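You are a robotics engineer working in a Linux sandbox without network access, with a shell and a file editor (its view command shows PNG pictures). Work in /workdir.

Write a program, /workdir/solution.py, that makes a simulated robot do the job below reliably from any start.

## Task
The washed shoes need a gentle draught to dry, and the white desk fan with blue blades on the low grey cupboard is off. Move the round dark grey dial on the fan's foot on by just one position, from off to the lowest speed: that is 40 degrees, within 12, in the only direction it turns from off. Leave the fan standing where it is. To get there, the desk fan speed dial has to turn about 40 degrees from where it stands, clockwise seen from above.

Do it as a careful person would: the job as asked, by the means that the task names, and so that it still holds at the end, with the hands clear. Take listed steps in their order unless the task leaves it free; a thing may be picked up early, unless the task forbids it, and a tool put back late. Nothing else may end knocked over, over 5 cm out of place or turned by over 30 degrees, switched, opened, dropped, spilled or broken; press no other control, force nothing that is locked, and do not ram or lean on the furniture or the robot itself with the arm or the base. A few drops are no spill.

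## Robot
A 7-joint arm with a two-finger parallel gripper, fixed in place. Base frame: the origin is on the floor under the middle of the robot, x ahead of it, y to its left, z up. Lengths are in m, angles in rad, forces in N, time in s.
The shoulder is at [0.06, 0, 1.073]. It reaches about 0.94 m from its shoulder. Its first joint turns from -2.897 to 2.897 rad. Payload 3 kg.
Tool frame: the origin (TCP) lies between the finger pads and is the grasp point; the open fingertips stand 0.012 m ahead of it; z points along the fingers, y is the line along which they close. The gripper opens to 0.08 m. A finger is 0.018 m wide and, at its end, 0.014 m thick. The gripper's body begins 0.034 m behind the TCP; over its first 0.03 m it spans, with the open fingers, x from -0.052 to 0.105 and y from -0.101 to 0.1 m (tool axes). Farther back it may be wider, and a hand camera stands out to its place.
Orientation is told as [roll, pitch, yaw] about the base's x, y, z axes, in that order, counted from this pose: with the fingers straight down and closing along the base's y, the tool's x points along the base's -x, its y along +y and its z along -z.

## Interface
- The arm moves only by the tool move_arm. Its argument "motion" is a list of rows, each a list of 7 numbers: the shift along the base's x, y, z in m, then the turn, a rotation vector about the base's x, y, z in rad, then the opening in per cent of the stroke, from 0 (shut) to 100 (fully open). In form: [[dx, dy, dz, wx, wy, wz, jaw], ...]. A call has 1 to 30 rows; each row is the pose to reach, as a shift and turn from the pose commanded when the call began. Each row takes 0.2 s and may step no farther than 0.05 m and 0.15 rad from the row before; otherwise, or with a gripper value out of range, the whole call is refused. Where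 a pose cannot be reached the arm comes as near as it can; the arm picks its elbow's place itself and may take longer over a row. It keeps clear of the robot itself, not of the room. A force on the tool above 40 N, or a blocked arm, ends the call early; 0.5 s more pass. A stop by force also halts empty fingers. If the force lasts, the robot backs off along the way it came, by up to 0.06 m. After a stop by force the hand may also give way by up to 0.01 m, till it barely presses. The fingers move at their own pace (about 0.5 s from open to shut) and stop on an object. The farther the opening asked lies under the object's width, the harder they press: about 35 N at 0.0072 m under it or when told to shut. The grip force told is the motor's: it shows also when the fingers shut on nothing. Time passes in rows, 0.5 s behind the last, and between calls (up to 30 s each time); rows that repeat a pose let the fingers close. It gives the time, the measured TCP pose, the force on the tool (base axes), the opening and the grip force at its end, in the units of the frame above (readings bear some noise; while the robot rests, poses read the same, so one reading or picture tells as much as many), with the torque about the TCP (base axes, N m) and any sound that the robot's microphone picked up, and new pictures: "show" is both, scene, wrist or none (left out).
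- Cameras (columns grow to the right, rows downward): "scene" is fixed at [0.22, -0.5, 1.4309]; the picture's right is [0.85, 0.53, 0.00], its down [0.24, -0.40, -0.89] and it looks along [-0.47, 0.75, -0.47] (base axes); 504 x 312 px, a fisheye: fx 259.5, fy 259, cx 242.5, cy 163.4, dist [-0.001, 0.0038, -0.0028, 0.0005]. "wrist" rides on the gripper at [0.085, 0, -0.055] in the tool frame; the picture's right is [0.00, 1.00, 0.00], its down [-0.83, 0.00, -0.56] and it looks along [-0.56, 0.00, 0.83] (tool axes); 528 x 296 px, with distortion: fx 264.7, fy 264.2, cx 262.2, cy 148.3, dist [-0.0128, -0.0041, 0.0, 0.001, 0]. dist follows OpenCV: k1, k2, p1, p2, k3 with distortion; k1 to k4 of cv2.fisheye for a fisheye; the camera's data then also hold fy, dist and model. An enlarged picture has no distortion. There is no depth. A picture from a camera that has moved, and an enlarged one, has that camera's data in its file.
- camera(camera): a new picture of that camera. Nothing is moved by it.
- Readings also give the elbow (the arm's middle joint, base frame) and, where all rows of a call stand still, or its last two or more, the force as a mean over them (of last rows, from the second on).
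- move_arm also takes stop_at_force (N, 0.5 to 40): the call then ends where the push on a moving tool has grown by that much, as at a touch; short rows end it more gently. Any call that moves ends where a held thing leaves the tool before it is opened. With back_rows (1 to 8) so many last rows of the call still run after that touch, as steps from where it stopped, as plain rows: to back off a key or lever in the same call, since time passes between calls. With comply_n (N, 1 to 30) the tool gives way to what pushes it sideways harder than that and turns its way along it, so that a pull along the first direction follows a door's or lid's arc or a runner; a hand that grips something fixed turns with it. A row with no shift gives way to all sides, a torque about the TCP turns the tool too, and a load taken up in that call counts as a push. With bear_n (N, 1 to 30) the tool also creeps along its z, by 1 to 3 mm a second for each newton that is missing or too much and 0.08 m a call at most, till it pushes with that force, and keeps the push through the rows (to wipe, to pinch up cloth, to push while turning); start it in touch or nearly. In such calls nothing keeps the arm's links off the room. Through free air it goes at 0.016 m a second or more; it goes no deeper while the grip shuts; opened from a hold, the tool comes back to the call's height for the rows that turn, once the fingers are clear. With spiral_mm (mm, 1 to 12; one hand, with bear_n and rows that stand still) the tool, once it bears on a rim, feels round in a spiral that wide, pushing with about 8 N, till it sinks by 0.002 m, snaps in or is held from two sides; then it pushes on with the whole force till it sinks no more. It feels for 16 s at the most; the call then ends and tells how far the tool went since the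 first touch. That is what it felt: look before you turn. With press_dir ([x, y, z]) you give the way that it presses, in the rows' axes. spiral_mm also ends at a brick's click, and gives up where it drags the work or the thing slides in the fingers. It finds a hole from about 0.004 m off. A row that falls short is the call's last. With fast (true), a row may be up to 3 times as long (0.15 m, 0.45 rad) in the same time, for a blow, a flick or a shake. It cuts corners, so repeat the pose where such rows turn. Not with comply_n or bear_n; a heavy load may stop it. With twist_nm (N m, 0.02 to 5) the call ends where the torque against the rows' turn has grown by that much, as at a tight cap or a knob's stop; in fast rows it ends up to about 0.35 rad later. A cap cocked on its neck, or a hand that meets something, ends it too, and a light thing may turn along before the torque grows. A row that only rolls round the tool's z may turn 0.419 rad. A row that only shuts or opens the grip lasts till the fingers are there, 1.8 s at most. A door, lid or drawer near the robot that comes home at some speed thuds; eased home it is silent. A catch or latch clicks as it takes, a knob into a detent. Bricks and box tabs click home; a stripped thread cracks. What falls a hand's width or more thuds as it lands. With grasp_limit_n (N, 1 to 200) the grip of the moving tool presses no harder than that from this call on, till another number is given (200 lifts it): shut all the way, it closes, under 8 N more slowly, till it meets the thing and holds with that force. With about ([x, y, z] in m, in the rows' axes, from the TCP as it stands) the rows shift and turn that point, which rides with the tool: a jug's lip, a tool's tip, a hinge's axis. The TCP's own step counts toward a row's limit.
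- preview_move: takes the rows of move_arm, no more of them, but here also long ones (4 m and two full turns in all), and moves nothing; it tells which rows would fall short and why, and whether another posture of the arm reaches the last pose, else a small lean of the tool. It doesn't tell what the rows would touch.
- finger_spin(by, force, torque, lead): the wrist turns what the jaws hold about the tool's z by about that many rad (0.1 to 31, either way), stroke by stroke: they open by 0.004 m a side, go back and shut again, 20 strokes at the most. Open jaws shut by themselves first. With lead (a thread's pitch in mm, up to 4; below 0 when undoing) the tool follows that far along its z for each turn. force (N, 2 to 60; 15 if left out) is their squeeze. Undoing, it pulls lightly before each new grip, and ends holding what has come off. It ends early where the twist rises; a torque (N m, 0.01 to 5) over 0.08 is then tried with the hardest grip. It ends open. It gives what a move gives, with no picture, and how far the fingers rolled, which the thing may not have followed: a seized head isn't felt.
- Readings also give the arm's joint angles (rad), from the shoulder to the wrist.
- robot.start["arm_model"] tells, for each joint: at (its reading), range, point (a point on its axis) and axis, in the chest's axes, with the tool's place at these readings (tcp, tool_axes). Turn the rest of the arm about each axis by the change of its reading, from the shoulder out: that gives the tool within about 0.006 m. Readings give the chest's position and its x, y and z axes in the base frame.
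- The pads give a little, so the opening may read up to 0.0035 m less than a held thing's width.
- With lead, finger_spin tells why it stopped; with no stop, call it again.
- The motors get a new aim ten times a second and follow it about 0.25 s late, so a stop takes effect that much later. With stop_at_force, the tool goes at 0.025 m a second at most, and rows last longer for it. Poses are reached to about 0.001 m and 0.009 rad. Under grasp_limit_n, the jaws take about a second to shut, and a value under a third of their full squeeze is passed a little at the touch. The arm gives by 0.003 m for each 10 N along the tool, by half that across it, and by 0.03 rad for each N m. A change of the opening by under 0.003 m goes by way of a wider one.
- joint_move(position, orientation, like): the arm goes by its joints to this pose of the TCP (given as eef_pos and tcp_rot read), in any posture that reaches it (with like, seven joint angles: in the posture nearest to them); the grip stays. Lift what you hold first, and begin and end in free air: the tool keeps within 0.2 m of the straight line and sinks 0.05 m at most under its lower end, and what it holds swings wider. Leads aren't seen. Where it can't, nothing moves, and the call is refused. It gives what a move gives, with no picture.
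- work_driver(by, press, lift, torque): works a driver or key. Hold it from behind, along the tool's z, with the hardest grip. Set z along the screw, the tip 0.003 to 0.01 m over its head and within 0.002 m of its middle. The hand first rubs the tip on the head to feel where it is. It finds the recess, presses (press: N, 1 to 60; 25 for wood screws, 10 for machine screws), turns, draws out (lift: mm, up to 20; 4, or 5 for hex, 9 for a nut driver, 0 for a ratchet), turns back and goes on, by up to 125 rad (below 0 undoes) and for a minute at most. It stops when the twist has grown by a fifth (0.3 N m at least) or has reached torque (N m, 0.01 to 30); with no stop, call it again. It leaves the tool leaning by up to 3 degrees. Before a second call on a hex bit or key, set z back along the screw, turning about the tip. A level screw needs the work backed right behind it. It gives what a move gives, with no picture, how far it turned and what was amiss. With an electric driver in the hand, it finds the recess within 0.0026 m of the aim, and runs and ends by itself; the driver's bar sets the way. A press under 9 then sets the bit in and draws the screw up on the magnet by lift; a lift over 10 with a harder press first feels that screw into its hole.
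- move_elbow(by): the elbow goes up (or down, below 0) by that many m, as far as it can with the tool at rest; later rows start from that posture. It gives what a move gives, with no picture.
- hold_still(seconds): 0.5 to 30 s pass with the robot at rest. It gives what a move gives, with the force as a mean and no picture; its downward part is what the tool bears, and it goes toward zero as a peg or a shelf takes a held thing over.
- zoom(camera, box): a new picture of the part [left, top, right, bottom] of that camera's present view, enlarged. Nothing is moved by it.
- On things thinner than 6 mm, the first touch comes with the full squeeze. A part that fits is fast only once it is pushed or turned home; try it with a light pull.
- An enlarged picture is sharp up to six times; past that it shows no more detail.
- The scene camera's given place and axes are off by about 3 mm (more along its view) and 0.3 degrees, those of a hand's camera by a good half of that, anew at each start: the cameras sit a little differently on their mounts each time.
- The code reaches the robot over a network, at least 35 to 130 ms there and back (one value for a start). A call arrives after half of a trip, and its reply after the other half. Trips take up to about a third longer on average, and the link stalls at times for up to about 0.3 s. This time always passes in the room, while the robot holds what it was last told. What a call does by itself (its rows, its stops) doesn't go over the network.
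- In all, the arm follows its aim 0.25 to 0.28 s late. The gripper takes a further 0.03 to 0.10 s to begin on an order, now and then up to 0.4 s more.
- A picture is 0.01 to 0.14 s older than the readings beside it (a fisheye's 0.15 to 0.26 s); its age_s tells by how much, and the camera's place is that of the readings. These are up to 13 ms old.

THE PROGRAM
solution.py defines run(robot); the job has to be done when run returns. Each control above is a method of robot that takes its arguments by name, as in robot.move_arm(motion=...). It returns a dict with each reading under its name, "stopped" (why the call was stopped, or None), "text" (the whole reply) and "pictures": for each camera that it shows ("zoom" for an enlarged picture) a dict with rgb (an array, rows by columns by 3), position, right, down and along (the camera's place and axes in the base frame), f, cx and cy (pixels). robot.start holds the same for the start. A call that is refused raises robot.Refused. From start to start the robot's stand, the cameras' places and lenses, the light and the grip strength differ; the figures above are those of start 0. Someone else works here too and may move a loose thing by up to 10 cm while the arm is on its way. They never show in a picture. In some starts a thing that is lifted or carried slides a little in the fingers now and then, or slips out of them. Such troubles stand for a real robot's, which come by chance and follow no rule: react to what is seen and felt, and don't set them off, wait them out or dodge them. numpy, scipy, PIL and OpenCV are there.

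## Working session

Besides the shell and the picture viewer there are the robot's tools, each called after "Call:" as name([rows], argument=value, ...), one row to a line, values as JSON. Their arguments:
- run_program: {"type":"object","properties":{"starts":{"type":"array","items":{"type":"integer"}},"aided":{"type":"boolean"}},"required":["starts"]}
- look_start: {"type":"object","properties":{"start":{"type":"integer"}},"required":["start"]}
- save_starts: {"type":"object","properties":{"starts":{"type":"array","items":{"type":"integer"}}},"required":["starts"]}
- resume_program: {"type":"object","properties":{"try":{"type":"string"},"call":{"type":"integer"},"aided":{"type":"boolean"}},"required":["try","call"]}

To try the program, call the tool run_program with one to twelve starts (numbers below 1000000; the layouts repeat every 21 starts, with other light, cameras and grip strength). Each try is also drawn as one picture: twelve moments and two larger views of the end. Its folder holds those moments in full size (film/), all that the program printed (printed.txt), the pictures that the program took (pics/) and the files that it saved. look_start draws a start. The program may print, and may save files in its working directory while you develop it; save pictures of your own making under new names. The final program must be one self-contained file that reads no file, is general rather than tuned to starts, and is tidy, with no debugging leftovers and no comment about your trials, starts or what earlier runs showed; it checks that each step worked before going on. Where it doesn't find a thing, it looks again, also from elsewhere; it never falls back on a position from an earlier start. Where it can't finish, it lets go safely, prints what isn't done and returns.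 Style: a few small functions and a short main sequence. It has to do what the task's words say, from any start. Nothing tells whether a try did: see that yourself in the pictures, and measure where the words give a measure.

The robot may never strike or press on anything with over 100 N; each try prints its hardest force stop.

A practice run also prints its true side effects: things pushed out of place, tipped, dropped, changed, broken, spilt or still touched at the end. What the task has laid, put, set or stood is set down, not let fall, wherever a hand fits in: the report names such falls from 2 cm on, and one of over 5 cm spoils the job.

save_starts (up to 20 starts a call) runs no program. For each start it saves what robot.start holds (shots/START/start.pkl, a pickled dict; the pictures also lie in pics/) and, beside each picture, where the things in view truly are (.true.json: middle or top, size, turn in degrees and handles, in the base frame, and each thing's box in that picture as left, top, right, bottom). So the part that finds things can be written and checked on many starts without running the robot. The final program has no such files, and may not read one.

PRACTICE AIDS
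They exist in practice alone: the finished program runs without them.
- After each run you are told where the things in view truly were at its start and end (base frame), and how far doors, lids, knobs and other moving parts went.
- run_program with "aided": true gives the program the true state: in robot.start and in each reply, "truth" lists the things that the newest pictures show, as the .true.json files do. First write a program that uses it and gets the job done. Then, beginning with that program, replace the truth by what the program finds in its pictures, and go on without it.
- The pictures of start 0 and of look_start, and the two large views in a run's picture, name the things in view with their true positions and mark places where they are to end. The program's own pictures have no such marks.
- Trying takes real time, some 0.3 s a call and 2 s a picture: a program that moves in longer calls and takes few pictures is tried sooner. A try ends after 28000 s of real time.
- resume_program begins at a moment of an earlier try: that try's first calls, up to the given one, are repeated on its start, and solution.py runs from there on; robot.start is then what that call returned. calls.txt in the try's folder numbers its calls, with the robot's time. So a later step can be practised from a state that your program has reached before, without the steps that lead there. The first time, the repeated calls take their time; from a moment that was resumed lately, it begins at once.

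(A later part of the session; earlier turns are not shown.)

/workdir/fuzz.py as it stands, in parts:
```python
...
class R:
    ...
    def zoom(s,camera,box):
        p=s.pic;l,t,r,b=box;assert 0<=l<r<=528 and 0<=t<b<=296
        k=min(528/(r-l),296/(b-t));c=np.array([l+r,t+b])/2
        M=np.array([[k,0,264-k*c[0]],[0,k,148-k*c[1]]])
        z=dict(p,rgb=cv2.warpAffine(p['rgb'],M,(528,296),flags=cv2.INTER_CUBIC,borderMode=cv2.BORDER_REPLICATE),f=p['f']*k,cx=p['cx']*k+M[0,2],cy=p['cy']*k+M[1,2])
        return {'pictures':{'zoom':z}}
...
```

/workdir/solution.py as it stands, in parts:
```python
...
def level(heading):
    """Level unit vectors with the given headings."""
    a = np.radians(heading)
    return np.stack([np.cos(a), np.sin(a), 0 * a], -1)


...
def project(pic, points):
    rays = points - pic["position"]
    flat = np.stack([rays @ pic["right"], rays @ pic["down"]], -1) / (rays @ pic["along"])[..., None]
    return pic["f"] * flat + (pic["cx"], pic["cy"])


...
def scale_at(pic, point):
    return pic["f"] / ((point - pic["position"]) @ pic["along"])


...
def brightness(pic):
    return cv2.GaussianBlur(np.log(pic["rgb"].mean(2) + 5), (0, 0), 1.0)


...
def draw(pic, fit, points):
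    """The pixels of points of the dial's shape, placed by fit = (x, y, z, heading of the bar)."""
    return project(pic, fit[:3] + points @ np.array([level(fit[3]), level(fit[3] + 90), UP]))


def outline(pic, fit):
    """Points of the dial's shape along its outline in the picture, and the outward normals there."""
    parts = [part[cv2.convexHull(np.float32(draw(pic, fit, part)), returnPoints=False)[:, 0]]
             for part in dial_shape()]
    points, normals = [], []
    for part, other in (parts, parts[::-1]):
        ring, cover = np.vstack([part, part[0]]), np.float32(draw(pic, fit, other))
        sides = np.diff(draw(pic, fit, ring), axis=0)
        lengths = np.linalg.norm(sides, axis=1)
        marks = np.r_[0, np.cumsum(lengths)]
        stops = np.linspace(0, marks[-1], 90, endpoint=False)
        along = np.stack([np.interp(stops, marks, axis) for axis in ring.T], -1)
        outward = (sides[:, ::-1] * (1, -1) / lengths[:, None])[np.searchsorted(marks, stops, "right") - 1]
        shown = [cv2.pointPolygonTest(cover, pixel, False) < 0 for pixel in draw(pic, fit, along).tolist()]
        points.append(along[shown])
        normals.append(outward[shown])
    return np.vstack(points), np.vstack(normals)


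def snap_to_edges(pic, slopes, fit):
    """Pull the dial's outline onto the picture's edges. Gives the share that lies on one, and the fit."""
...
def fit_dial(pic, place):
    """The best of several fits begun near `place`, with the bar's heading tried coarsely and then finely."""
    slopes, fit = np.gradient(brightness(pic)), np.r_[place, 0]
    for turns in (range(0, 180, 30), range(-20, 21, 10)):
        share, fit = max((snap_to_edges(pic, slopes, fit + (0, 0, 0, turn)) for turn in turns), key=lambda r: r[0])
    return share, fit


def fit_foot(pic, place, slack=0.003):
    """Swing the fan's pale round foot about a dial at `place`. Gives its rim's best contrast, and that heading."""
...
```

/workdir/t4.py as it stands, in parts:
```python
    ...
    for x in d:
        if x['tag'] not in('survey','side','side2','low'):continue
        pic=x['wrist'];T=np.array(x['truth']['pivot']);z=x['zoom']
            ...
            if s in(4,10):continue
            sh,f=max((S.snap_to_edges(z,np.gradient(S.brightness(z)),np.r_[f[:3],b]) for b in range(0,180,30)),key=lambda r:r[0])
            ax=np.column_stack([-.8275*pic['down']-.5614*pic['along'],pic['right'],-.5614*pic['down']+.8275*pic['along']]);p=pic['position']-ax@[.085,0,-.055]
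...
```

Call:
run_program(starts=[2107,2108,2109,2110,2111,2112,2113,2114,2115,2116,2117,2118])

```text
start 2107: the program ran to its end; ended at 43 s after 30 calls; force stops 0; side effects: none; picture: runs/014_start2107/film.png
truly, at the start (base frame, m): desk fan speed dial middle [0.657, 0.333, 0.847], turned to 0.0 degrees (shut 0.0, open 120.0); desk fan vanes middle [0.648, 0.36, 1.065], turned to -0.0 degrees (shut 0.0, open 180.0); desk fan middle [0.633, 0.399, 0.999], turned 20.0 degrees
truly, at the end (base frame, m): desk fan speed dial middle [0.657, 0.333, 0.847], turned to 43.4 degrees (shut 0.0, open 120.0); desk fan vanes middle [0.647, 0.36, 1.065], turned to 20589.6 degrees (shut 0.0, open 180.0); desk fan middle [0.633, 0.399, 0.999], turned 20.0 degrees; desk fan plug middle [0.865, 0.391, 0.97], turned -45.0 degrees; washing up bowl middle [0.897, 0.09, 0.875], turned -45.0 degrees; left supply cupboard door middle [0.487, 0.201, 0.64], turned to 0.0 degrees (shut 0.0, open 108.0); desk fan cord middle [0.828, 0.377, 0.843]
truly, parts that move: desk fan speed dial turns from 0 (shut) to 120 (open) degrees: 0 at the start, 0 to 43.4 on the way, 43.4 at the end; desk fan vanes turns from 0 (shut) to 180 (open) degrees: -0 at the start, -0 to 20589.6 on the way, 20589.6 at the end; left supply cupboard door turns from 0 (shut) to 108 (open) degrees: 0 at the start, 0 to 0 on the way, 0 at the end
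Done: the dial reads 43 degrees and the blades turn.

start 2108: the program ran to its end; ended at 47 s after 36 calls; force stops 0; side effects: none; picture: runs/014_start2108/film.png
truly, at the start (base frame, m): desk fan speed dial middle [0.693, 0.368, 0.847], turned to 0.0 degrees (shut 0.0, open 120.0); desk fan vanes middle [0.683, 0.395, 1.065], turned to -0.0 degrees (shut 0.0, open 180.0)
truly, at the end (base frame, m): desk fan speed dial middle [0.692, 0.368, 0.847], turned to 44.1 degrees (shut 0.0, open 120.0); desk fan vanes middle [0.683, 0.395, 1.065], turned to 20159.8 degrees (shut 0.0, open 180.0); desk fan middle [0.668, 0.434, 0.999], turned 20.0 degrees; desk fan plug middle [0.9, 0.426, 0.97], turned -45.0 degrees; washing up bowl middle [0.932, 0.126, 0.875], turned -45.0 degrees; left supply cupboard door middle [0.522, 0.237, 0.64], turned to 0.0 degrees (shut 0.0, open 108.0); desk fan cord middle [0.863, 0.412, 0.843]
truly, parts that move: desk fan speed dial turns from 0 (shut) to 120 (open) degrees: 0 at the start, 0 to 44.2 on the way, 44.1 at the end; desk fan vanes turns from 0 (shut) to 180 (open) degrees: -0 at the start, -0 to 20159.8 on the way, 20159.8 at the end; left supply cupboard door turns from 0 (shut) to 108 (open) degrees: 0 at the start, 0 to 0 on the way, 0 at the end
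Done: the dial reads 44 degrees and the blades turn.

start 2109: the program ran to its end; ended at 48 s after 34 calls; force stops 0; side effects: none; picture: runs/014_start2109/film.png
truly, at the start (base frame, m): desk fan speed dial middle [0.693, 0.439, 0.847], turned to 0.0 degrees (shut 0.0, open 120.0)
truly, at the end (base frame, m): desk fan speed dial middle [0.692, 0.439, 0.847], turned to 43.6 degrees (shut 0.0, open 120.0); desk fan vanes middle [0.683, 0.466, 1.065], turned to 20842.5 degrees (shut 0.0, open 180.0); desk fan middle [0.669, 0.505, 0.999], turned 20.0 degrees; desk fan plug middle [0.9, 0.497, 0.97], turned -45.0 degrees; washing up bowl middle [0.932, 0.197, 0.875], turned -45.0 degrees; left supply cupboard door middle [0.522, 0.308, 0.64], turned to 0.0 degrees (shut 0.0, open 108.0); desk fan cord middle [0.864, 0.483, 0.843]
truly, parts that move: desk fan speed dial turns from 0 (shut) to 120 (open) degrees: 0 at the start, 0 to 43.6 on the way, 43.6 at the end; desk fan vanes turns from 0 (shut) to 180 (open) degrees: -0 at the start, -0 to 20842.5 on the way, 20842.5 at the end; left supply cupboard door turns from 0 (shut) to 108 (open) degrees: 0 at the start, 0 to 0 on the way, 0 at the end
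Done: the dial reads 44 degrees and the blades turn.

start 2110: the program ran to its end; ended at 45 s after 36 calls; force stops 0; side effects: none; picture: runs/014_start2110/film.png
truly, at the start (base frame, m): desk fan speed dial middle [0.657, 0.333, 0.847], turned to 0.0 degrees (shut 0.0, open 120.0); desk fan vanes middle [0.648, 0.36, 1.065], turned to -0.0 degrees (shut 0.0, open 180.0); desk fan middle [0.633, 0.399, 0.999], turned 20.0 degrees
truly, at the end (base frame, m): desk fan speed dial middle [0.657, 0.333, 0.847], turned to 43.7 degrees (shut 0.0, open 120.0); desk fan vanes middle [0.647, 0.36, 1.065], turned to 21702.2 degrees (shut 0.0, open 180.0); desk fan middle [0.633, 0.399, 0.999], turned 20.0 degrees; desk fan plug middle [0.865, 0.391, 0.97], turned -45.0 degrees; washing up bowl middle [0.897, 0.091, 0.875], turned -45.0 degrees; left supply cupboard door middle [0.487, 0.201, 0.64], turned to 0.0 degrees (shut 0.0, open 108.0); desk fan cord middle [0.828, 0.377, 0.843]
truly, parts that move: desk fan speed dial turns from 0 (shut) to 120 (open) degrees: 0 at the start, 0 to 43.8 on the way, 43.7 at the end; desk fan vanes turns from 0 (shut) to 180 (open) degrees: -0 at the start, -0 to 21702.2 on the way, 21702.2 at the end; left supply cupboard door turns from 0 (shut) to 108 (open) degrees: 0 at the start, 0 to 0 on the way, 0 at the end
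Done: the dial reads 44 degrees and the blades turn.

start 2111: the program ran to its end; ended at 41 s after 30 calls; force stops 0; side effects: none; picture: runs/014_start2111/film.png
truly, at the start (base frame, m): desk fan speed dial middle [0.693, 0.368, 0.847], turned to 0.0 degrees (shut 0.0, open 120.0); desk fan vanes middle [0.683, 0.395, 1.065], turned to -0.0 degrees (shut 0.0, open 180.0); desk fan middle [0.669, 0.434, 0.999], turned 20.0 degrees
truly, at the end (base frame, m): desk fan speed dial middle [0.693, 0.368, 0.847], turned to 43.0 degrees (shut 0.0, open 120.0); desk fan vanes middle [0.683, 0.395, 1.065], turned to 18238.0 degrees (shut 0.0, open 180.0); desk fan middle [0.669, 0.434, 0.999], turned 20.0 degrees; desk fan plug middle [0.9, 0.426, 0.97], turned -45.0 degrees; washing up bowl middle [0.932, 0.126, 0.875], turned -45.0 degrees; left supply cupboard door middle [0.522, 0.237, 0.64], turned to 0.0 degrees (shut 0.0, open 108.0); desk fan cord middle [0.864, 0.412, 0.843]
truly, parts that move: desk fan speed dial turns from 0 (shut) to 120 (open) degrees: 0 at the start, 0 to 43 on the way, 43 at the end; desk fan vanes turns from 0 (shut) to 180 (open) degrees: -0 at the start, -0 to 18238 on the way, 18238 at the end; left supply cupboard door turns from 0 (shut) to 108 (open) degrees: 0 at the start, 0 to 0 on the way, 0 at the end
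Done: the dial reads 43 degrees and the blades turn.

start 2112: the program ran to its end; ended at 41 s after 30 calls; force stops 0; side effects: none; picture: runs/014_start2112/film.png
truly, at the start (base frame, m): desk fan speed dial middle [0.693, 0.369, 0.847], turned to 0.0 degrees (shut 0.0, open 120.0); desk fan vanes middle [0.683, 0.395, 1.065], turned to -0.0 degrees (shut 0.0, open 180.0)
truly, at the end (base frame, m): desk fan speed dial middle [0.693, 0.369, 0.847], turned to 44.0 degrees (shut 0.0, open 120.0); desk fan vanes middle [0.683, 0.395, 1.065], turned to 20058.6 degrees (shut 0.0, open 180.0); desk fan middle [0.669, 0.434, 0.999], turned 20.0 degrees; desk fan plug middle [0.9, 0.426, 0.97], turned -45.0 degrees; washing up bowl middle [0.932, 0.126, 0.875], turned -45.0 degrees; left supply cupboard door middle [0.522, 0.237, 0.64], turned to 0.0 degrees (shut 0.0, open 108.0); desk fan cord middle [0.864, 0.412, 0.843]
truly, parts that move: desk fan speed dial turns from 0 (shut) to 120 (open) degrees: 0 at the start, 0 to 44 on the way, 44 at the end; desk fan vanes turns from 0 (shut) to 180 (open) degrees: -0 at the start, -0 to 20058.6 on the way, 20058.6 at the end; left supply cupboard door turns from 0 (shut) to 108 (open) degrees: 0 at the start, 0 to 0 on the way, 0 at the end
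Done: the dial reads 44 degrees and the blades turn.

start 2113: the program ran to its end; ended at 43 s after 30 calls; force stops 0; side effects: none; picture: runs/014_start2113/film.png
truly, at the start (base frame, m): desk fan speed dial middle [0.693, 0.368, 0.847], turned to 0.0 degrees (shut 0.0, open 120.0); desk fan vanes middle [0.683, 0.395, 1.065], turned to -0.0 degrees (shut 0.0, open 180.0); desk fan middle [0.669, 0.434, 0.999], turned 20.0 degrees
truly, at the end (base frame, m): desk fan speed dial middle [0.692, 0.368, 0.847], turned to 43.1 degrees (shut 0.0, open 120.0); desk fan vanes middle [0.683, 0.395, 1.065], turned to 21247.1 degrees (shut 0.0, open 180.0); desk fan middle [0.669, 0.434, 0.999], turned 20.0 degrees; desk fan plug middle [0.9, 0.426, 0.97], turned -45.0 degrees; washing up bowl middle [0.932, 0.126, 0.875], turned -45.0 degrees; left supply cupboard door middle [0.522, 0.237, 0.64], turned to 0.0 degrees (shut 0.0, open 108.0); desk fan cord middle [0.864, 0.412, 0.843]
truly, parts that move: desk fan speed dial turns from 0 (shut) to 120 (open) degrees: 0 at the start, 0 to 43.1 on the way, 43.1 at the end; desk fan vanes turns from 0 (shut) to 180 (open) degrees: -0 at the start, -0 to 21247.1 on the way, 21247.1 at the end; left supply cupboard door turns from 0 (shut) to 108 (open) degrees: 0 at the start, 0 to 0 on the way, 0 at the end
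Done: the dial reads 43 degrees and the blades turn.

start 2114: the program ran to its end; ended at 41 s after 30 calls; force stops 0; side effects: none; picture: runs/014_start2114/film.png
truly, at the start (base frame, m): desk fan speed dial middle [0.693, 0.368, 0.847], turned to 0.0 degrees (shut 0.0, open 120.0)
truly, at the end (base frame, m): desk fan speed dial middle [0.693, 0.368, 0.847], turned to 43.7 degrees (shut 0.0, open 120.0); desk fan vanes middle [0.683, 0.395, 1.065], turned to 19957.5 degrees (shut 0.0, open 180.0); desk fan middle [0.669, 0.434, 0.999], turned 20.0 degrees; desk fan plug middle [0.9, 0.426, 0.97], turned -45.0 degrees; left supply cupboard door middle [0.522, 0.237, 0.64], turned to 0.0 degrees (shut 0.0, open 108.0); washing up bowl middle [0.932, 0.126, 0.875], turned -45.0 degrees; desk fan cord middle [0.864, 0.412, 0.843]
truly, parts that move: desk fan speed dial turns from 0 (shut) to 120 (open) degrees: 0 at the start, 0 to 43.7 on the way, 43.7 at the end; desk fan vanes turns from 0 (shut) to 180 (open) degrees: -0 at the start, -0 to 19957.5 on the way, 19957.5 at the end; left supply cupboard door turns from 0 (shut) to 108 (open) degrees: 0 at the start, 0 to 0 on the way, 0 at the end
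Done: the dial reads 44 degrees and the blades turn.

start 2115: the program ran to its end; ended at 45 s after 33 calls; force stops 0; side effects: none; picture: runs/014_start2115/film.png
truly, at the start (base frame, m): desk fan speed dial middle [0.693, 0.368, 0.847], turned to 0.0 degrees (shut 0.0, open 120.0)
truly, at the end (base frame, m): desk fan speed dial middle [0.692, 0.368, 0.847], turned to 44.0 degrees (shut 0.0, open 120.0); desk fan vanes middle [0.683, 0.395, 1.065], turned to 20918.4 degrees (shut 0.0, open 180.0); desk fan middle [0.669, 0.434, 0.999], turned 20.0 degrees; desk fan plug middle [0.9, 0.426, 0.97], turned -45.0 degrees; washing up bowl middle [0.932, 0.126, 0.875], turned -45.0 degrees; left supply cupboard door middle [0.522, 0.237, 0.64], turned to 0.0 degrees (shut 0.0, open 108.0); desk fan cord middle [0.864, 0.412, 0.843]
truly, parts that move: desk fan speed dial turns from 0 (shut) to 120 (open) degrees: 0 at the start, 0 to 44 on the way, 44 at the end; desk fan vanes turns from 0 (shut) to 180 (open) degrees: -0 at the start, -0 to 20918.4 on the way, 20918.4 at the end; left supply cupboard door turns from 0 (shut) to 108 (open) degrees: 0 at the start, 0 to 0 on the way, 0 at the end
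Done: the dial reads 44 degrees and the blades turn.

start 2116: the program ran to its end; ended at 41 s after 30 calls; force stops 0; side effects: none; picture: runs/014_start2116/film.png
truly, at the start (base frame, m): desk fan speed dial middle [0.693, 0.368, 0.847], turned to 0.0 degrees (shut 0.0, open 120.0)
truly, at the end (base frame, m): desk fan speed dial middle [0.692, 0.368, 0.847], turned to 44.0 degrees (shut 0.0, open 120.0); desk fan vanes middle [0.683, 0.395, 1.065], turned to 19249.5 degrees (shut 0.0, open 180.0); desk fan middle [0.669, 0.434, 0.999], turned 20.0 degrees; desk fan plug middle [0.9, 0.426, 0.97], turned -45.0 degrees; washing up bowl middle [0.932, 0.126, 0.875], turned -45.0 degrees; left supply cupboard door middle [0.522, 0.237, 0.64], turned to 0.0 degrees (shut 0.0, open 108.0); desk fan cord middle [0.864, 0.412, 0.843]
truly, parts that move: desk fan speed dial turns from 0 (shut) to 120 (open) degrees: 0 at the start, 0 to 44 on the way, 44 at the end; desk fan vanes turns from 0 (shut) to 180 (open) degrees: -0 at the start, -0 to 19249.5 on the way, 19249.5 at the end; left supply cupboard door turns from 0 (shut) to 108 (open) degrees: 0 at the start, 0 to 0 on the way, 0 at the end
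Done: the dial reads 44 degrees and the blades turn.

start 2117: the program ran to its end; ended at 42 s after 30 calls; force stops 0; side effects: none; picture: runs/014_start2117/film.png
truly, at the start (base frame, m): desk fan speed dial middle [0.693, 0.369, 0.847], turned to 0.0 degrees (shut 0.0, open 120.0); desk fan vanes middle [0.683, 0.395, 1.065], turned to -0.0 degrees (shut 0.0, open 180.0); desk fan middle [0.669, 0.434, 0.999], turned 20.0 degrees
truly, at the end (base frame, m): desk fan speed dial middle [0.692, 0.369, 0.847], turned to 44.0 degrees (shut 0.0, open 120.0); desk fan vanes middle [0.683, 0.395, 1.065], turned to 21651.6 degrees (shut 0.0, open 180.0); desk fan middle [0.669, 0.434, 0.999], turned 20.0 degrees; desk fan plug middle [0.9, 0.426, 0.97], turned -45.0 degrees; washing up bowl middle [0.932, 0.126, 0.875], turned -45.0 degrees; desk fan cord middle [0.864, 0.412, 0.843]; left supply cupboard door middle [0.522, 0.237, 0.64], turned to 0.0 degrees (shut 0.0, open 108.0)
truly, parts that move: desk fan speed dial turns from 0 (shut) to 120 (open) degrees: 0 at the start, 0 to 44 on the way, 44 at the end; desk fan vanes turns from 0 (shut) to 180 (open) degrees: -0 at the start, -0 to 21651.6 on the way, 21651.6 at the end; left supply cupboard door turns from 0 (shut) to 108 (open) degrees: 0 at the start, 0 to 0 on the way, 0 at the end
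Done: the dial reads 44 degrees and the blades turn.

start 2118: the program ran to its end; ended at 41 s after 30 calls; force stops 0; side effects: none; picture: runs/014_start2118/film.png
truly, at the start (base frame, m): desk fan speed dial middle [0.693, 0.369, 0.847], turned to 0.0 degrees (shut 0.0, open 120.0); desk fan vanes middle [0.683, 0.395, 1.065], turned to -0.0 degrees (shut 0.0, open 180.0); desk fan middle [0.669, 0.434, 0.999], turned 20.0 degrees
truly, at the end (base frame, m): desk fan speed dial middle [0.692, 0.368, 0.847], turned to 44.7 degrees (shut 0.0, open 120.0); desk fan vanes middle [0.683, 0.395, 1.065], turned to 20463.2 degrees (shut 0.0, open 180.0); desk fan middle [0.668, 0.434, 0.999], turned 20.0 degrees; desk fan plug middle [0.9, 0.426, 0.97], turned -45.0 degrees; washing up bowl middle [0.932, 0.126, 0.875], turned -45.0 degrees; desk fan cord middle [0.864, 0.412, 0.843]; left supply cupboard door middle [0.522, 0.237, 0.64], turned to 0.0 degrees (shut 0.0, open 108.0)
truly, parts that move: desk fan speed dial turns from 0 (shut) to 120 (open) degrees: 0 at the start, 0 to 44.8 on the way, 44.7 at the end; desk fan vanes turns from 0 (shut) to 180 (open) degrees: -0 at the start, -0 to 20463.2 on the way, 20463.2 at the end; left supply cupboard door turns from 0 (shut) to 108 (open) degrees: 0 at the start, 0 to 0 on the way, 0 at the end
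Done: the dial reads 44 degrees and the blades turn.
```

```bash
cd /workdir && for d in runs/009_* runs/010_* runs/014_*; do echo -n "$d "; awk '{printf "%s", ($4=="move_arm"?"m":$4=="joint_move"?"J":$4=="camera"?"c":$4=="zoom"?"z":$4=="move_elbow"?"e":"h")} END{print ""}' $d/calls.txt; done; tail -9 runs/014_start2110/calls.txt
```

```text
runs/009_start100 mJczJczmeeemczmczmmmmmmmmmczccc
runs/009_start101 mJcJczJczJczmeeemczmczmmmmmmmmmczcc
runs/009_start102 mJczJczmeeemczmczmmmmmmmmmczcc
runs/010_start103 mJcJczJczmeeemczmczmmmmmmmmmczcc
runs/010_start104 mJczJczmeeemczmczmmmmmmmmmczcc
runs/010_start105 mJcJcJczJczmeeemczmczmmmmmmmmmczcc
runs/010_start106 mJczJczmeeemczmczmmmmmmmmmczcc
runs/010_start107 mJczJczmeeemczmczmmmmmmmmmczcc
runs/010_start108 mJczJczmeeemczmczmmmmmmmmmczcc
runs/010_start109 mJczJczmeeemczmczmmmmmmmmmczcc
runs/010_start110 mJczJczmeeemczmczmmmmmmmmmczcc
runs/010_start111 mJczJczmeemczmczmmmmmmmmmczcc
runs/014_start2107 mJczJczmeeemczmczmmmmmmmmmczcc
runs/014_start2108 mJczJcJczJczmeeemczmczmmmmmmmmmczccc
runs/014_start2109 mJcJcJczJczmeeemczmczmmmmmmmmmczcc
runs/014_start2110 mJczJczJczmeeemczmczmmmmmmmmmczccccc
runs/014_start2111 mJczJczmeeemczmczmmmmmmmmmczcc
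runs/014_start2112 mJczJczmeeemczmczmmmmmmmmmczcc
runs/014_start2113 mJczJczmeeemczmczmmmmmmmmmczcc
runs/014_start2114 mJczJczmeeemczmczmmmmmmmmmczcc
runs/014_start2115 mJczJczJczmeeemczmczmmmmmmmmmczcc
runs/014_start2116 mJczJczmeeemczmczmmmmmmmmmczcc
runs/014_start2117 mJczJczmeeemczmczmmmmmmmmmczcc
runs/014_start2118 mJczJczmeeemczmczmmmmmmmmmczcc
28 42.6 s move_arm
29 44.2 s move_arm
30 44.2 s camera
31 44.4 s zoom
32 44.8 s camera
33 44.9 s camera
34 45.0 s camera
35 45.1 s camera
36 45.2 s camera
```

View /workdir/runs/014_start2110/film.png

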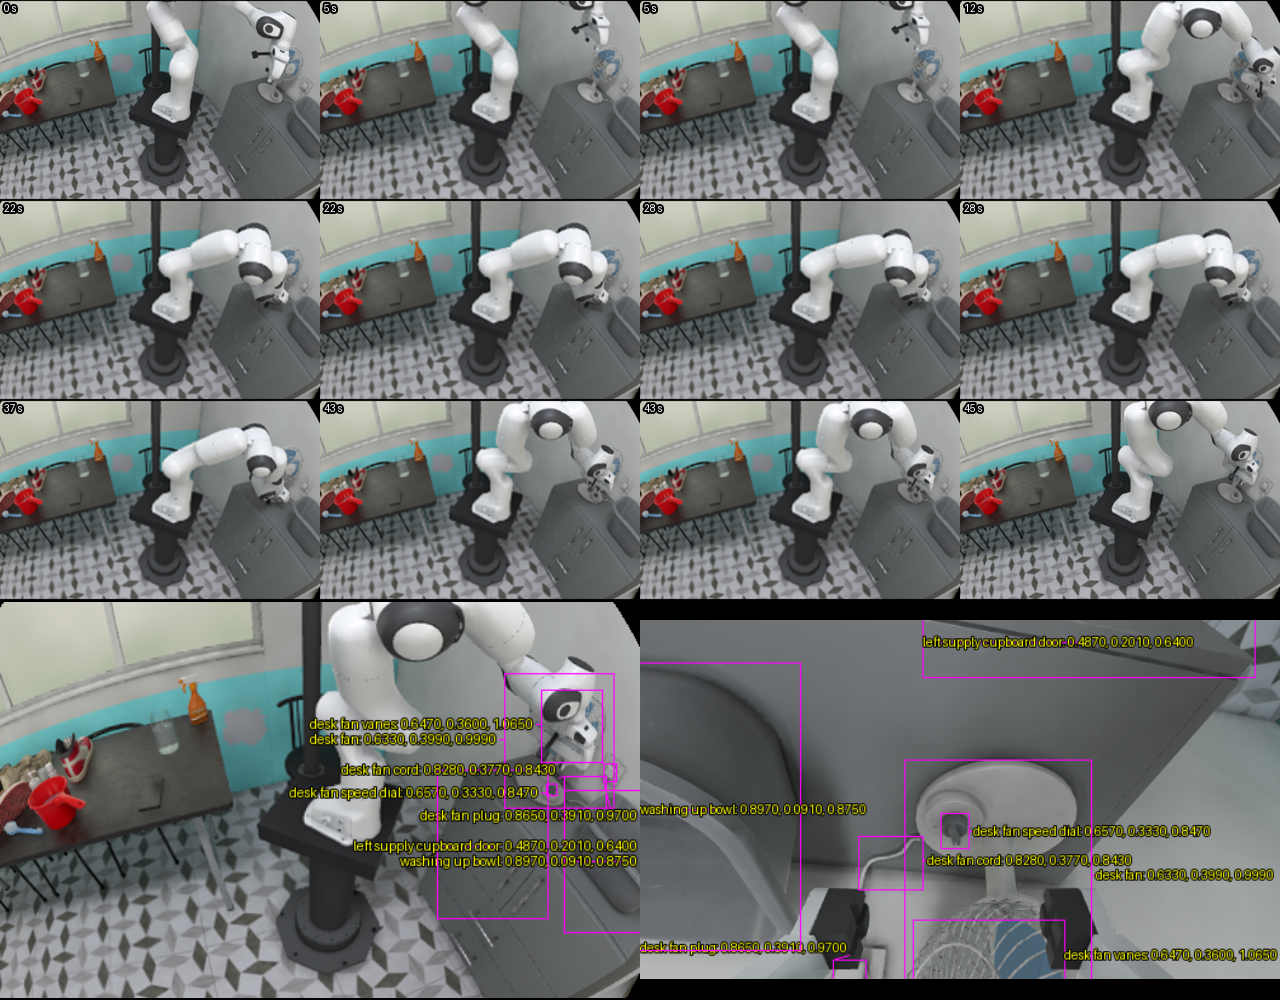

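```bash
cd /workdir && cat runs/014_start2110/pics/004_zoom.json; echo; cat > t8.py <<'E'
import solution as S,numpy as np,json,glob,re
from PIL import Image
from multiprocessing import Pool
def load(f):
    j=json.load(open(f[:-3]+'json'));p={k:(np.array(v) if isinstance(v,list) else v) for k,v in j.items()};p['rgb']=np.array(Image.open(f).convert('RGB'));return p
def job(d):
    s=int(d.split('start')[1])%21
    T=np.array([.693,.439,.836] if s in(0,3,6) else [.657,.333,.836] if s in(1,4,7,10) else [.693,.439,.836] if s==9 else [.693,.3685,.836])
    o=d[5:]+' '
    for f in sorted(glob.glob(d+'/pics/*zoom.png')):
        z=load(f);w=load(f[:-12]+'%03d_wrist.png'%(int(f[-12:-9])-1));sh,fit=S.fit_dial(z,T);r=np.linalg.norm(T-z['position'])
        o+=f"| r{r:.2f} s{sh:.2f} e{np.linalg.norm(fit[:3]-T)*1e3:.0f}"+(f" c{S.fit_foot(w,fit[:3])[0]:.2f} " if r>.33 else ' ')
    return o
if __name__=='__main__':
    for r in Pool(4).map(job,sorted(glob.glob('runs/009_*')+glob.glob('runs/010_*')+glob.glob('runs/01[4-9]_*'))):print(r)
E
OMP_NUM_THREADS=1 python3 t8.py
```

```text
{"position": [0.3634, 0.0002, 1.2551], "right": [0.0026, 1.0, 0.0001], "down": [0.6665, -0.0018, 0.7455], "along": [0.7455, -0.0018, -0.6665], "f": 1544.6, "cx": -780.1, "cy": 509.1, "age_s": 0.031}multiprocessing.pool.RemoteTraceback: 
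"""
Traceback (most recent call last):
  File "/workdir/t8.py", line 11, in job
    z=load(f);w=load(f[:-12]+'%03d_wrist.png'%(int(f[-12:-9])-1));sh,fit=S.fit_dial(z,T);r=np.linalg.norm(T-z['position'])
                ~~~~^^^^^^^^^^^^^^^^^^^^^^^^^^^^^^^^^^^^^^^^^^^^^
  File "/workdir/t8.py", line 5, in load
    j=json.load(open(f[:-3]+'json'));p={k:(np.array(v) if isinstance(v,list) else v) for k,v in j.items()};p['rgb']=np.array(Image.open(f).convert('RGB'));return p
                ~~~~^^^^^^^^^^^^^^^
FileNotFoundError: [Errno 2] No such file or directory: 'runs/010_start106/pics/007_wrist.json'
"""

The above exception was the direct cause of the following exception:

Traceback (most recent call last):
  File "/workdir/t8.py", line 15, in <module>
    for r in Pool(4).map(job,sorted(glob.glob('runs/009_*')+glob.glob('runs/010_*')+glob.glob('runs/01[4-9]_*'))):print(r)
             ~~~~~~~~~~~^^^^^^^^^^^^^^^^^^^^^^^^^^^^^^^^^^^^^^^^^^^^^^^^^^^^^^^^^^^^^^^^^^^^^^^^^^^^^^^^^^^^^^^^^
FileNotFoundError: [Errno 2] No such file or directory: 'runs/010_start106/pics/007_wrist.json'
```

```bash
cd /workdir && ls runs/010_start106/pics | grep png | tr '\n' ' '; echo; sed -i "s#w=load(f\[:-12\]+'%03d_wrist.png'%(int(f\[-12:-9\])-1))#w=load(max(g for g in glob.glob(d+'/pics/*wrist.png') if g<f))#" t8.py && OMP_NUM_THREADS=1 python3 t8.py
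```

```text
000_scene.png 000_wrist.png 003_wrist.png 004_zoom.png 006_wrist.png 008_zoom.png 015_wrist.png 016_zoom.png 019_wrist.png 020_zoom.png 033_wrist.png 034_zoom.png 035_wrist.png 036_wrist.png 
009_start100 | r0.61 s0.77 e7 c0.93 | r0.38 s0.90 e5 c0.94 | r0.30 s0.92 e5 | r0.16 s0.75 e3 | r0.38 s0.86 e6 c0.94 
009_start101 | r0.65 s0.38 e393 c0.13 | r0.61 s0.74 e3 c0.92 | r0.37 s0.89 e5 c0.94 | r0.30 s0.92 e5 | r0.16 s0.82 e3 | r0.37 s0.97 e6 c0.94 
009_start102 | r0.61 s0.71 e4 c0.92 | r0.37 s0.89 e8 c0.94 | r0.29 s0.90 e7 | r0.16 s0.72 e6 | r0.38 s0.86 e8 c0.94 
010_start103 | r0.65 s0.79 e6 c0.72 | r0.38 s0.90 e3 c0.94 | r0.29 s0.91 e3 | r0.16 s0.82 e1 | r0.38 s0.97 e4 c0.94 
010_start104 | r0.65 s0.79 e11 c0.70 | r0.39 s0.90 e8 c0.93 | r0.30 s0.92 e8 | r0.16 s0.79 e6 | r0.39 s0.96 e9 c0.94 
010_start105 | r0.64 s0.81 e7 c0.95 | r0.38 s0.91 e4 c0.94 | r0.29 s0.92 e3 | r0.16 s0.84 e3 | r0.38 s0.97 e4 c0.94 
010_start106 | r0.57 s0.80 e9 c0.87 | r0.38 s0.91 e4 c0.94 | r0.29 s0.90 e4 | r0.16 s0.80 e2 | r0.38 s0.91 e4 c0.94 
010_start107 | r0.65 s0.79 e5 c0.68 | r0.38 s0.89 e3 c0.94 | r0.29 s0.90 e2 | r0.16 s0.79 e1 | r0.38 s0.95 e3 c0.94 
010_start108 | r0.63 s0.77 e3 c0.94 | r0.37 s0.90 e6 c0.94 | r0.29 s0.91 e6 | r0.16 s0.66 e4 | r0.37 s0.92 e7 c0.94 
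010_start109 | r0.57 s0.78 e11 c0.88 | r0.39 s0.90 e6 c0.94 | r0.30 s0.92 e5 | r0.16 s0.71 e3 | r0.39 s0.97 e6 c0.94 
010_start110 | r0.65 s0.78 e3 c0.88 | r0.38 s0.89 e10 c0.94 | r0.30 s0.91 e9 | r0.16 s0.70 e8 | r0.38 s0.85 e9 c0.94 
010_start111 | r0.64 s0.78 e7 c0.94 | r0.38 s0.90 e6 c0.94 | r0.30 s0.91 e5 | r0.16 s0.72 e3 | r0.38 s0.96 e5 c0.94 
014_start2107 | r0.57 s0.72 e2 c0.88 | r0.38 s0.90 e7 c0.94 | r0.30 s0.92 e7 | r0.16 s0.72 e5 | r0.37 s0.94 e8 c0.94 
014_start2108 | r0.65 s0.25 e394 c0.16 | r0.60 s0.66 e4 c0.92 | r0.37 s0.89 e4 c0.94 | r0.29 s0.91 e4 | r0.16 s0.78 e2 | r0.37 s0.84 e5 c0.94 
014_start2109 | r0.64 s0.81 e5 c0.95 | r0.38 s0.90 e5 c0.94 | r0.30 s0.92 e4 | r0.16 s0.69 e2 | r0.38 s0.91 e5 c0.94 
014_start2110 | r0.61 s0.80 e8 c0.61 | r0.57 s0.83 e8 c0.88 | r0.38 s0.90 e5 c0.94 | r0.29 s0.92 e4 | r0.16 s0.79 e1 | r0.38 s0.97 e5 c0.94 
014_start2111 | r0.61 s0.74 e2 c0.92 | r0.37 s0.90 e6 c0.94 | r0.29 s0.92 e5 | r0.16 s0.79 e3 | r0.37 s0.95 e6 c0.94 
014_start2112 | r0.61 s0.71 e4 c0.94 | r0.37 s0.90 e5 c0.94 | r0.29 s0.91 e5 | r0.16 s0.75 e4 | r0.37 s0.95 e5 c0.94 
014_start2113 | r0.61 s0.70 e5 c0.92 | r0.37 s0.90 e5 c0.94 | r0.29 s0.91 e4 | r0.16 s0.73 e2 | r0.38 s0.95 e5 c0.94 
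014_start2114 | r0.65 s0.79 e6 c0.68 | r0.38 s0.91 e3 c0.94 | r0.29 s0.92 e2 | r0.16 s0.86 e2 | r0.38 s0.97 e3 c0.94 
014_start2115 | r0.65 s0.79 e7 c0.63 | r0.61 s0.76 e7 c0.93 | r0.38 s0.90 e4 c0.95 | r0.29 s0.91 e3 | r0.16 s0.75 e1 | r0.38 s0.97 e4 c0.94 
014_start2116 | r0.65 s0.80 e7 c0.68 | r0.38 s0.89 e6 c0.94 | r0.30 s0.92 e5 | r0.16 s0.79 e3 | r0.38 s0.96 e5 c0.94 
014_start2117 | r0.60 s0.70 e5 c0.93 | r0.37 s0.91 e3 c0.94 | r0.29 s0.92 e4 | r0.16 s0.84 e4 | r0.37 s0.90 e3 c0.94 
014_start2118 | r0.61 s0.79 e6 c0.94 | r0.38 s0.90 e5 c0.94 | r0.29 s0.91 e4 | r0.16 s0.82 e3 | r0.38 s0.96 e5 c0.94 
```

```bash
cd /workdir && cat > t9.py <<'E'
import solution as S,numpy as np,glob,cv2,pickle
from t8 import load
import fuzz
from multiprocessing import Pool
def job(s):
    rng=np.random.default_rng(s+100);o=[]
    for x in pickle.load(open(f'runs/007_start{s}/data.pkl','rb')):
        T=np.array(x['truth']['pivot']);pic=x['wrist']
        if x['tag'] in('near','low'):
            for _ in range(20):
                p=T+rng.uniform(.02,.1)*S.level(rng.uniform(0,360))
                m=S.project(pic,p+.012*S.UP);h=.04*S.scale_at(pic,p);box=np.clip([m-h,m+h],0,(528,296)).astype(int)
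                if (box[1]-box[0]).min()<h:continue
                sh,f=S.fit_dial(fuzz.R(pic).zoom('w',box.ravel())['pictures']['zoom'],p)
                if np.linalg.norm(f[:3]-T)>.009:o.append((sh,np.linalg.norm(f[:3]-p)<.015))
    return o
if __name__=='__main__':
    o=np.array(sum(Pool(4).map(job,(0,2,3,5,8,12,17)),[]));print(len(o),np.sort(o[:,0])[-8:].round(2),np.sort(o[o[:,1]>0,0])[-8:].round(2))
    ims=[]
    for d,T in(('010_start108',[.693,.439,.836]),('014_start2109',[.693,.439,.836]),('010_start110',[.693,.3685,.836]),('014_start2114',[.693,.3685,.836])):
        z=load(sorted(glob.glob(f'runs/{d}/pics/*zoom.png'))[-2]);sh,f=S.fit_dial(z,np.array(T));im=cv2.resize(z['rgb'],None,fx=2,fy=2)
        for q in S.draw(z,f,S.outline(z,f)[0]):cv2.circle(im,tuple(np.round(q*2+.5).astype(int)),1,(255,0,0),-1)
        ims.append(cv2.getRectSubPix(im,(500,450),tuple(2*S.project(z,f[:3]+.012*S.UP).round())))
    cv2.imwrite('v.png',np.vstack([np.hstack(ims[:2]),np.hstack(ims[2:])])[...,::-1])
E
OMP_NUM_THREADS=1 python3 t9.py
```

```text
262 [0.47 0.47 0.49 0.5  0.54 0.59 0.59 0.6 ] [0.41 0.41 0.43 0.45 0.46 0.47 0.54 0.59]
```

View /workdir/v.png

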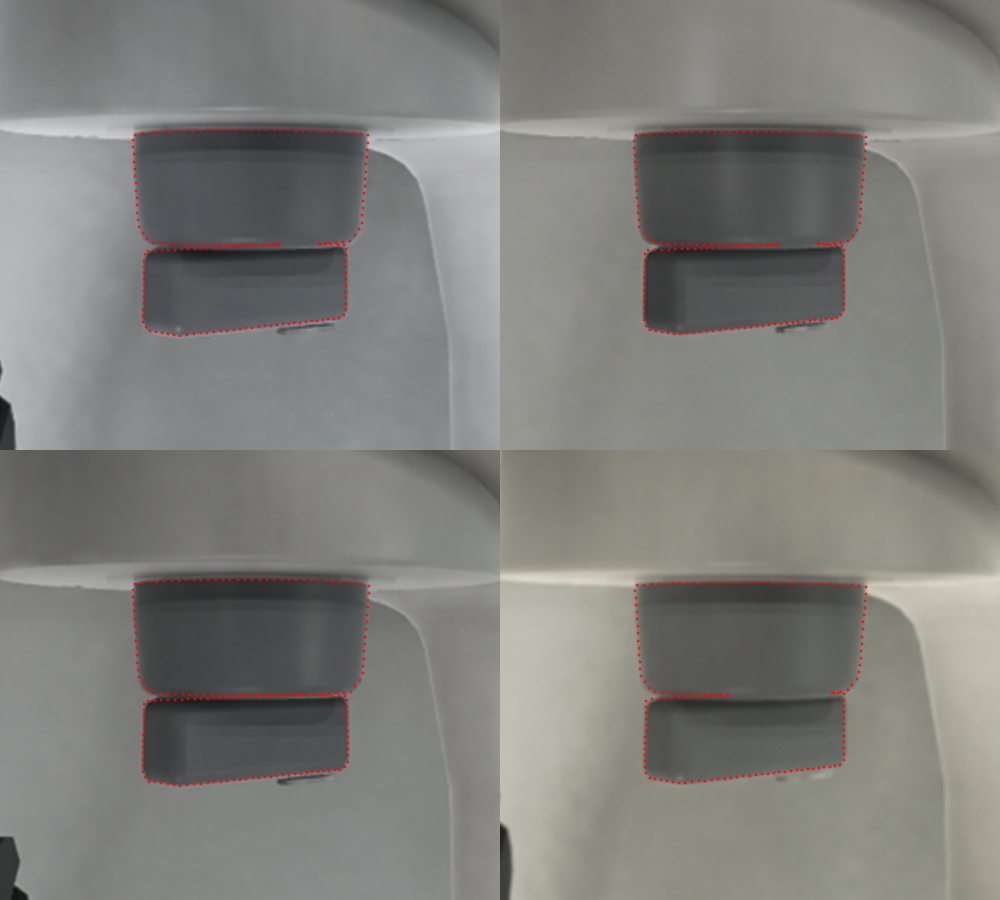

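```bash
cd /workdir && python3 - <<'E'
s=open('solution.py').read()
def rep(a,b):
    global s
    assert s.count(a)==1,a
    s=s.replace(a,b)
rep('''        shown = [cv2.pointPolygonTest(cover, pixel, False) < 0 for pixel in draw(pic, fit, along).tolist()]
''','''        shown = [cv2.pointPolygonTest(cover, pixel, True) < -seam for pixel in draw(pic, fit, along).tolist()]
''')
rep("    points, normals = [], []\n","    points, normals, seam = [], [], 0.0015 * scale_at(pic, fit[:3])\n")
open('solution.py','w').write(s)
t=open('t4.py').read()
t=t.replace("if x['tag'] not in('survey','side','side2','low'):continue","if x['tag']!='low':continue").replace("sh,f=max((S.snap_to_edges(z,np.gradient(S.brightness(z)),np.r_[f[:3],b]) for b in range(0,180,30)),key=lambda r:r[0])","sh,f=S.fit_dial(z,T+.003)")
open('t4b.py','w').write(t)
E
export OMP_NUM_THREADS=1; python3 t8.py; python3 t9.py; python3 t4b.py; python3 t6.py | sed 's/n[0-9]* T[^b|]*//g'
```

```text
009_start100 | r0.61 s0.75 e6 c0.93 | r0.38 s0.90 e5 c0.94 | r0.30 s0.93 e5 | r0.16 s0.81 e3 | r0.38 s0.89 e5 c0.94 
009_start101 | r0.65 s0.37 e394 c0.13 | r0.61 s0.80 e4 c0.92 | r0.37 s0.89 e5 c0.94 | r0.30 s0.94 e5 | r0.16 s0.90 e3 | r0.37 s0.95 e5 c0.94 
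009_start102 | r0.61 s0.75 e4 c0.92 | r0.37 s0.90 e8 c0.94 | r0.29 s0.93 e7 | r0.16 s0.79 e6 | r0.38 s0.85 e8 c0.94 
010_start103 | r0.65 s0.77 e6 c0.72 | r0.38 s0.91 e3 c0.94 | r0.29 s0.93 e3 | r0.16 s0.88 e1 | r0.38 s0.94 e4 c0.94 
010_start104 | r0.65 s0.80 e10 c0.70 | r0.39 s0.91 e8 c0.93 | r0.30 s0.94 e8 | r0.16 s0.88 e6 | r0.39 s0.95 e9 c0.94 
010_start105 | r0.64 s0.80 e7 c0.95 | r0.38 s0.90 e4 c0.94 | r0.29 s0.93 e3 | r0.16 s0.91 e3 | r0.38 s0.95 e4 c0.94 
010_start106 | r0.57 s0.80 e8 c0.88 | r0.38 s0.91 e4 c0.94 | r0.29 s0.92 e4 | r0.16 s0.88 e2 | r0.38 s0.91 e4 c0.94 
010_start107 | r0.65 s0.78 e6 c0.68 | r0.38 s0.89 e3 c0.94 | r0.29 s0.93 e2 | r0.16 s0.82 e1 | r0.38 s0.95 e3 c0.94 
010_start108 | r0.63 s0.74 e2 c0.94 | r0.37 s0.90 e6 c0.94 | r0.29 s0.93 e6 | r0.16 s0.75 e4 | r0.37 s0.90 e6 c0.94 
010_start109 | r0.57 s0.80 e6 c0.88 | r0.39 s0.91 e5 c0.94 | r0.30 s0.92 e5 | r0.16 s0.76 e3 | r0.39 s0.96 e6 c0.94 
010_start110 | r0.65 s0.78 e3 c0.88 | r0.38 s0.90 e9 c0.94 | r0.30 s0.94 e9 | r0.16 s0.85 e8 | r0.38 s0.86 e9 c0.94 
010_start111 | r0.64 s0.78 e7 c0.94 | r0.38 s0.90 e6 c0.94 | r0.30 s0.93 e5 | r0.16 s0.82 e3 | r0.38 s0.95 e5 c0.94 
014_start2107 | r0.57 s0.79 e2 c0.88 | r0.38 s0.90 e7 c0.94 | r0.30 s0.92 e7 | r0.16 s0.92 e5 | r0.37 s0.94 e8 c0.94 
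014_start2108 | r0.65 s0.41 e392 c0.14 | r0.60 s0.72 e5 c0.92 | r0.37 s0.90 e4 c0.94 | r0.29 s0.94 e4 | r0.16 s0.85 e2 | r0.37 s0.84 e4 c0.94 
014_start2109 | r0.64 s0.80 e5 c0.95 | r0.38 s0.89 e5 c0.94 | r0.30 s0.93 e4 | r0.16 s0.75 e3 | r0.38 s0.89 e5 c0.94 
014_start2110 | r0.61 s0.78 e8 c0.76 | r0.57 s0.79 e9 c0.87 | r0.38 s0.91 e5 c0.94 | r0.29 s0.93 e4 | r0.16 s0.86 e1 | r0.38 s0.95 e5 c0.94 
014_start2111 | r0.61 s0.80 e3 c0.92 | r0.37 s0.90 e6 c0.94 | r0.29 s0.93 e5 | r0.16 s0.86 e3 | r0.37 s0.94 e6 c0.94 
014_start2112 | r0.61 s0.78 e6 c0.94 | r0.37 s0.90 e5 c0.94 | r0.29 s0.93 e5 | r0.16 s0.80 e4 | r0.37 s0.95 e5 c0.94 
014_start2113 | r0.61 s0.73 e5 c0.92 | r0.37 s0.90 e5 c0.94 | r0.29 s0.92 e4 | r0.16 s0.84 e2 | r0.38 s0.94 e5 c0.94 
014_start2114 | r0.65 s0.78 e6 c0.68 | r0.38 s0.91 e3 c0.94 | r0.29 s0.92 e2 | r0.16 s0.97 e2 | r0.38 s0.95 e3 c0.94 
014_start2115 | r0.65 s0.78 e7 c0.64 | r0.61 s0.74 e3 c0.94 | r0.38 s0.91 e4 c0.95 | r0.29 s0.93 e3 | r0.16 s0.86 e1 | r0.38 s0.96 e4 c0.94 
014_start2116 | r0.65 s0.79 e7 c0.68 | r0.38 s0.90 e6 c0.94 | r0.30 s0.93 e5 | r0.16 s0.86 e3 | r0.38 s0.95 e5 c0.94 
014_start2117 | r0.60 s0.76 e8 c0.93 | r0.37 s0.90 e3 c0.94 | r0.29 s0.93 e4 | r0.16 s0.90 e4 | r0.37 s0.86 e3 c0.94 
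014_start2118 | r0.61 s0.75 e4 c0.94 | r0.38 s0.90 e5 c0.94 | r0.29 s0.92 e4 | r0.16 s0.89 e3 | r0.38 s0.95 e5 c0.94 
264 [0.64 0.65 0.65 0.67 0.67 0.67 0.67 0.68] [0.43 0.45 0.46 0.47 0.48 0.49 0.65 0.67]
0: LOW 0.91 [ 0.3 -0.1  1.6]|
1: LOW 0.94 [ 0.2 -0.6 -1.8]|
2: LOW 0.89 [ 1.  -1.  -0.1]|
3: LOW 0.91 [ 0.9 -0.9 -1.5]|
4:
5: LOW 0.90 [ 0.2 -0.5 -2.3]|
8: LOW 0.92 [-0.1 -0.7  0.3]|
10:
12: LOW 0.89 [ 0.5 -1.3 -1.3]|
17: LOW 0.78 [ 1.  -1.3 -1.1]|
0: b0.078 s0.70 c0.94 r110.3 d-7.8| b0.001 s0.80 c0.65 r109.8 d-0.4| b0.019 s0.90 c0.94 r110.2 d0.5| b0.025 s0.97 c0.94 r110.2 d-0.5|
1: b0.000 s0.87 c0.48 r111.0 d2.3| b0.106 s0.72 c0.88 r111.0 d-7.6| b0.023 s0.90 c0.94 r109.5 d-0.4| b0.028 s0.94 c0.94 r102.5 d-0.6|
2: | b0.067 s0.75 c0.94 r110.8 d-6.5| b0.025 s0.90 c0.94 r110.2 d0.5| b0.026 s0.97 c0.94 r110.2 d0.4|
3: | b0.066 s0.75 c0.92 r108.8 d-12.8| b0.022 s0.90 c0.94 r110.0 d0.4| b0.020 s0.96 c0.94 r110.2 d0.1|
4: | b0.027 s0.81 c0.89 r110.3 d-8.8| b0.021 s0.90 c0.94 r110.2 d1.2| b0.030 s0.80 c0.94 r102.5 d0.7|
5: | b0.009 s0.78 c0.94 r110.5 d-0.0| b0.024 s0.90 c0.94 r110.2 d0.2| b0.020 s0.96 c0.94 r110.2 d-0.2|
8: b0.000 s0.78 c0.56 r108.5 d-1.9| b0.094 s0.76 c0.91 r110.5 d-7.3| b0.027 s0.90 c0.94 r110.2 d0.3| b0.025 s0.95 c0.95 r110.5 d0.1|
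10: b0.088 s0.76 c0.89 r110.5 d-8.8| b0.095 s0.82 c0.91 r110.3 d-7.5| b0.021 s0.90 c0.94 r110.0 d0.3| b0.026 s0.96 c0.94 r106.5 d0.5|
12: | b0.006 s0.73 c0.92 r110.8 d-7.7| b0.020 s0.89 c0.94 r110.5 d0.7| b0.004 s0.97 c0.94 r110.8 d0.4|
17: | b0.063 s0.75 c0.91 r110.0 d-9.6| b0.023 s0.90 c0.94 r110.2 d0.1| b0.023 s0.97 c0.94 r110.2 d-0.3|
```

```bash
cd /workdir && cp solution.py sol_v4.py && awk 'length>120' solution.py; grep -nE "open\(|pickle|truth" solution.py
```

```text
(no output)
```

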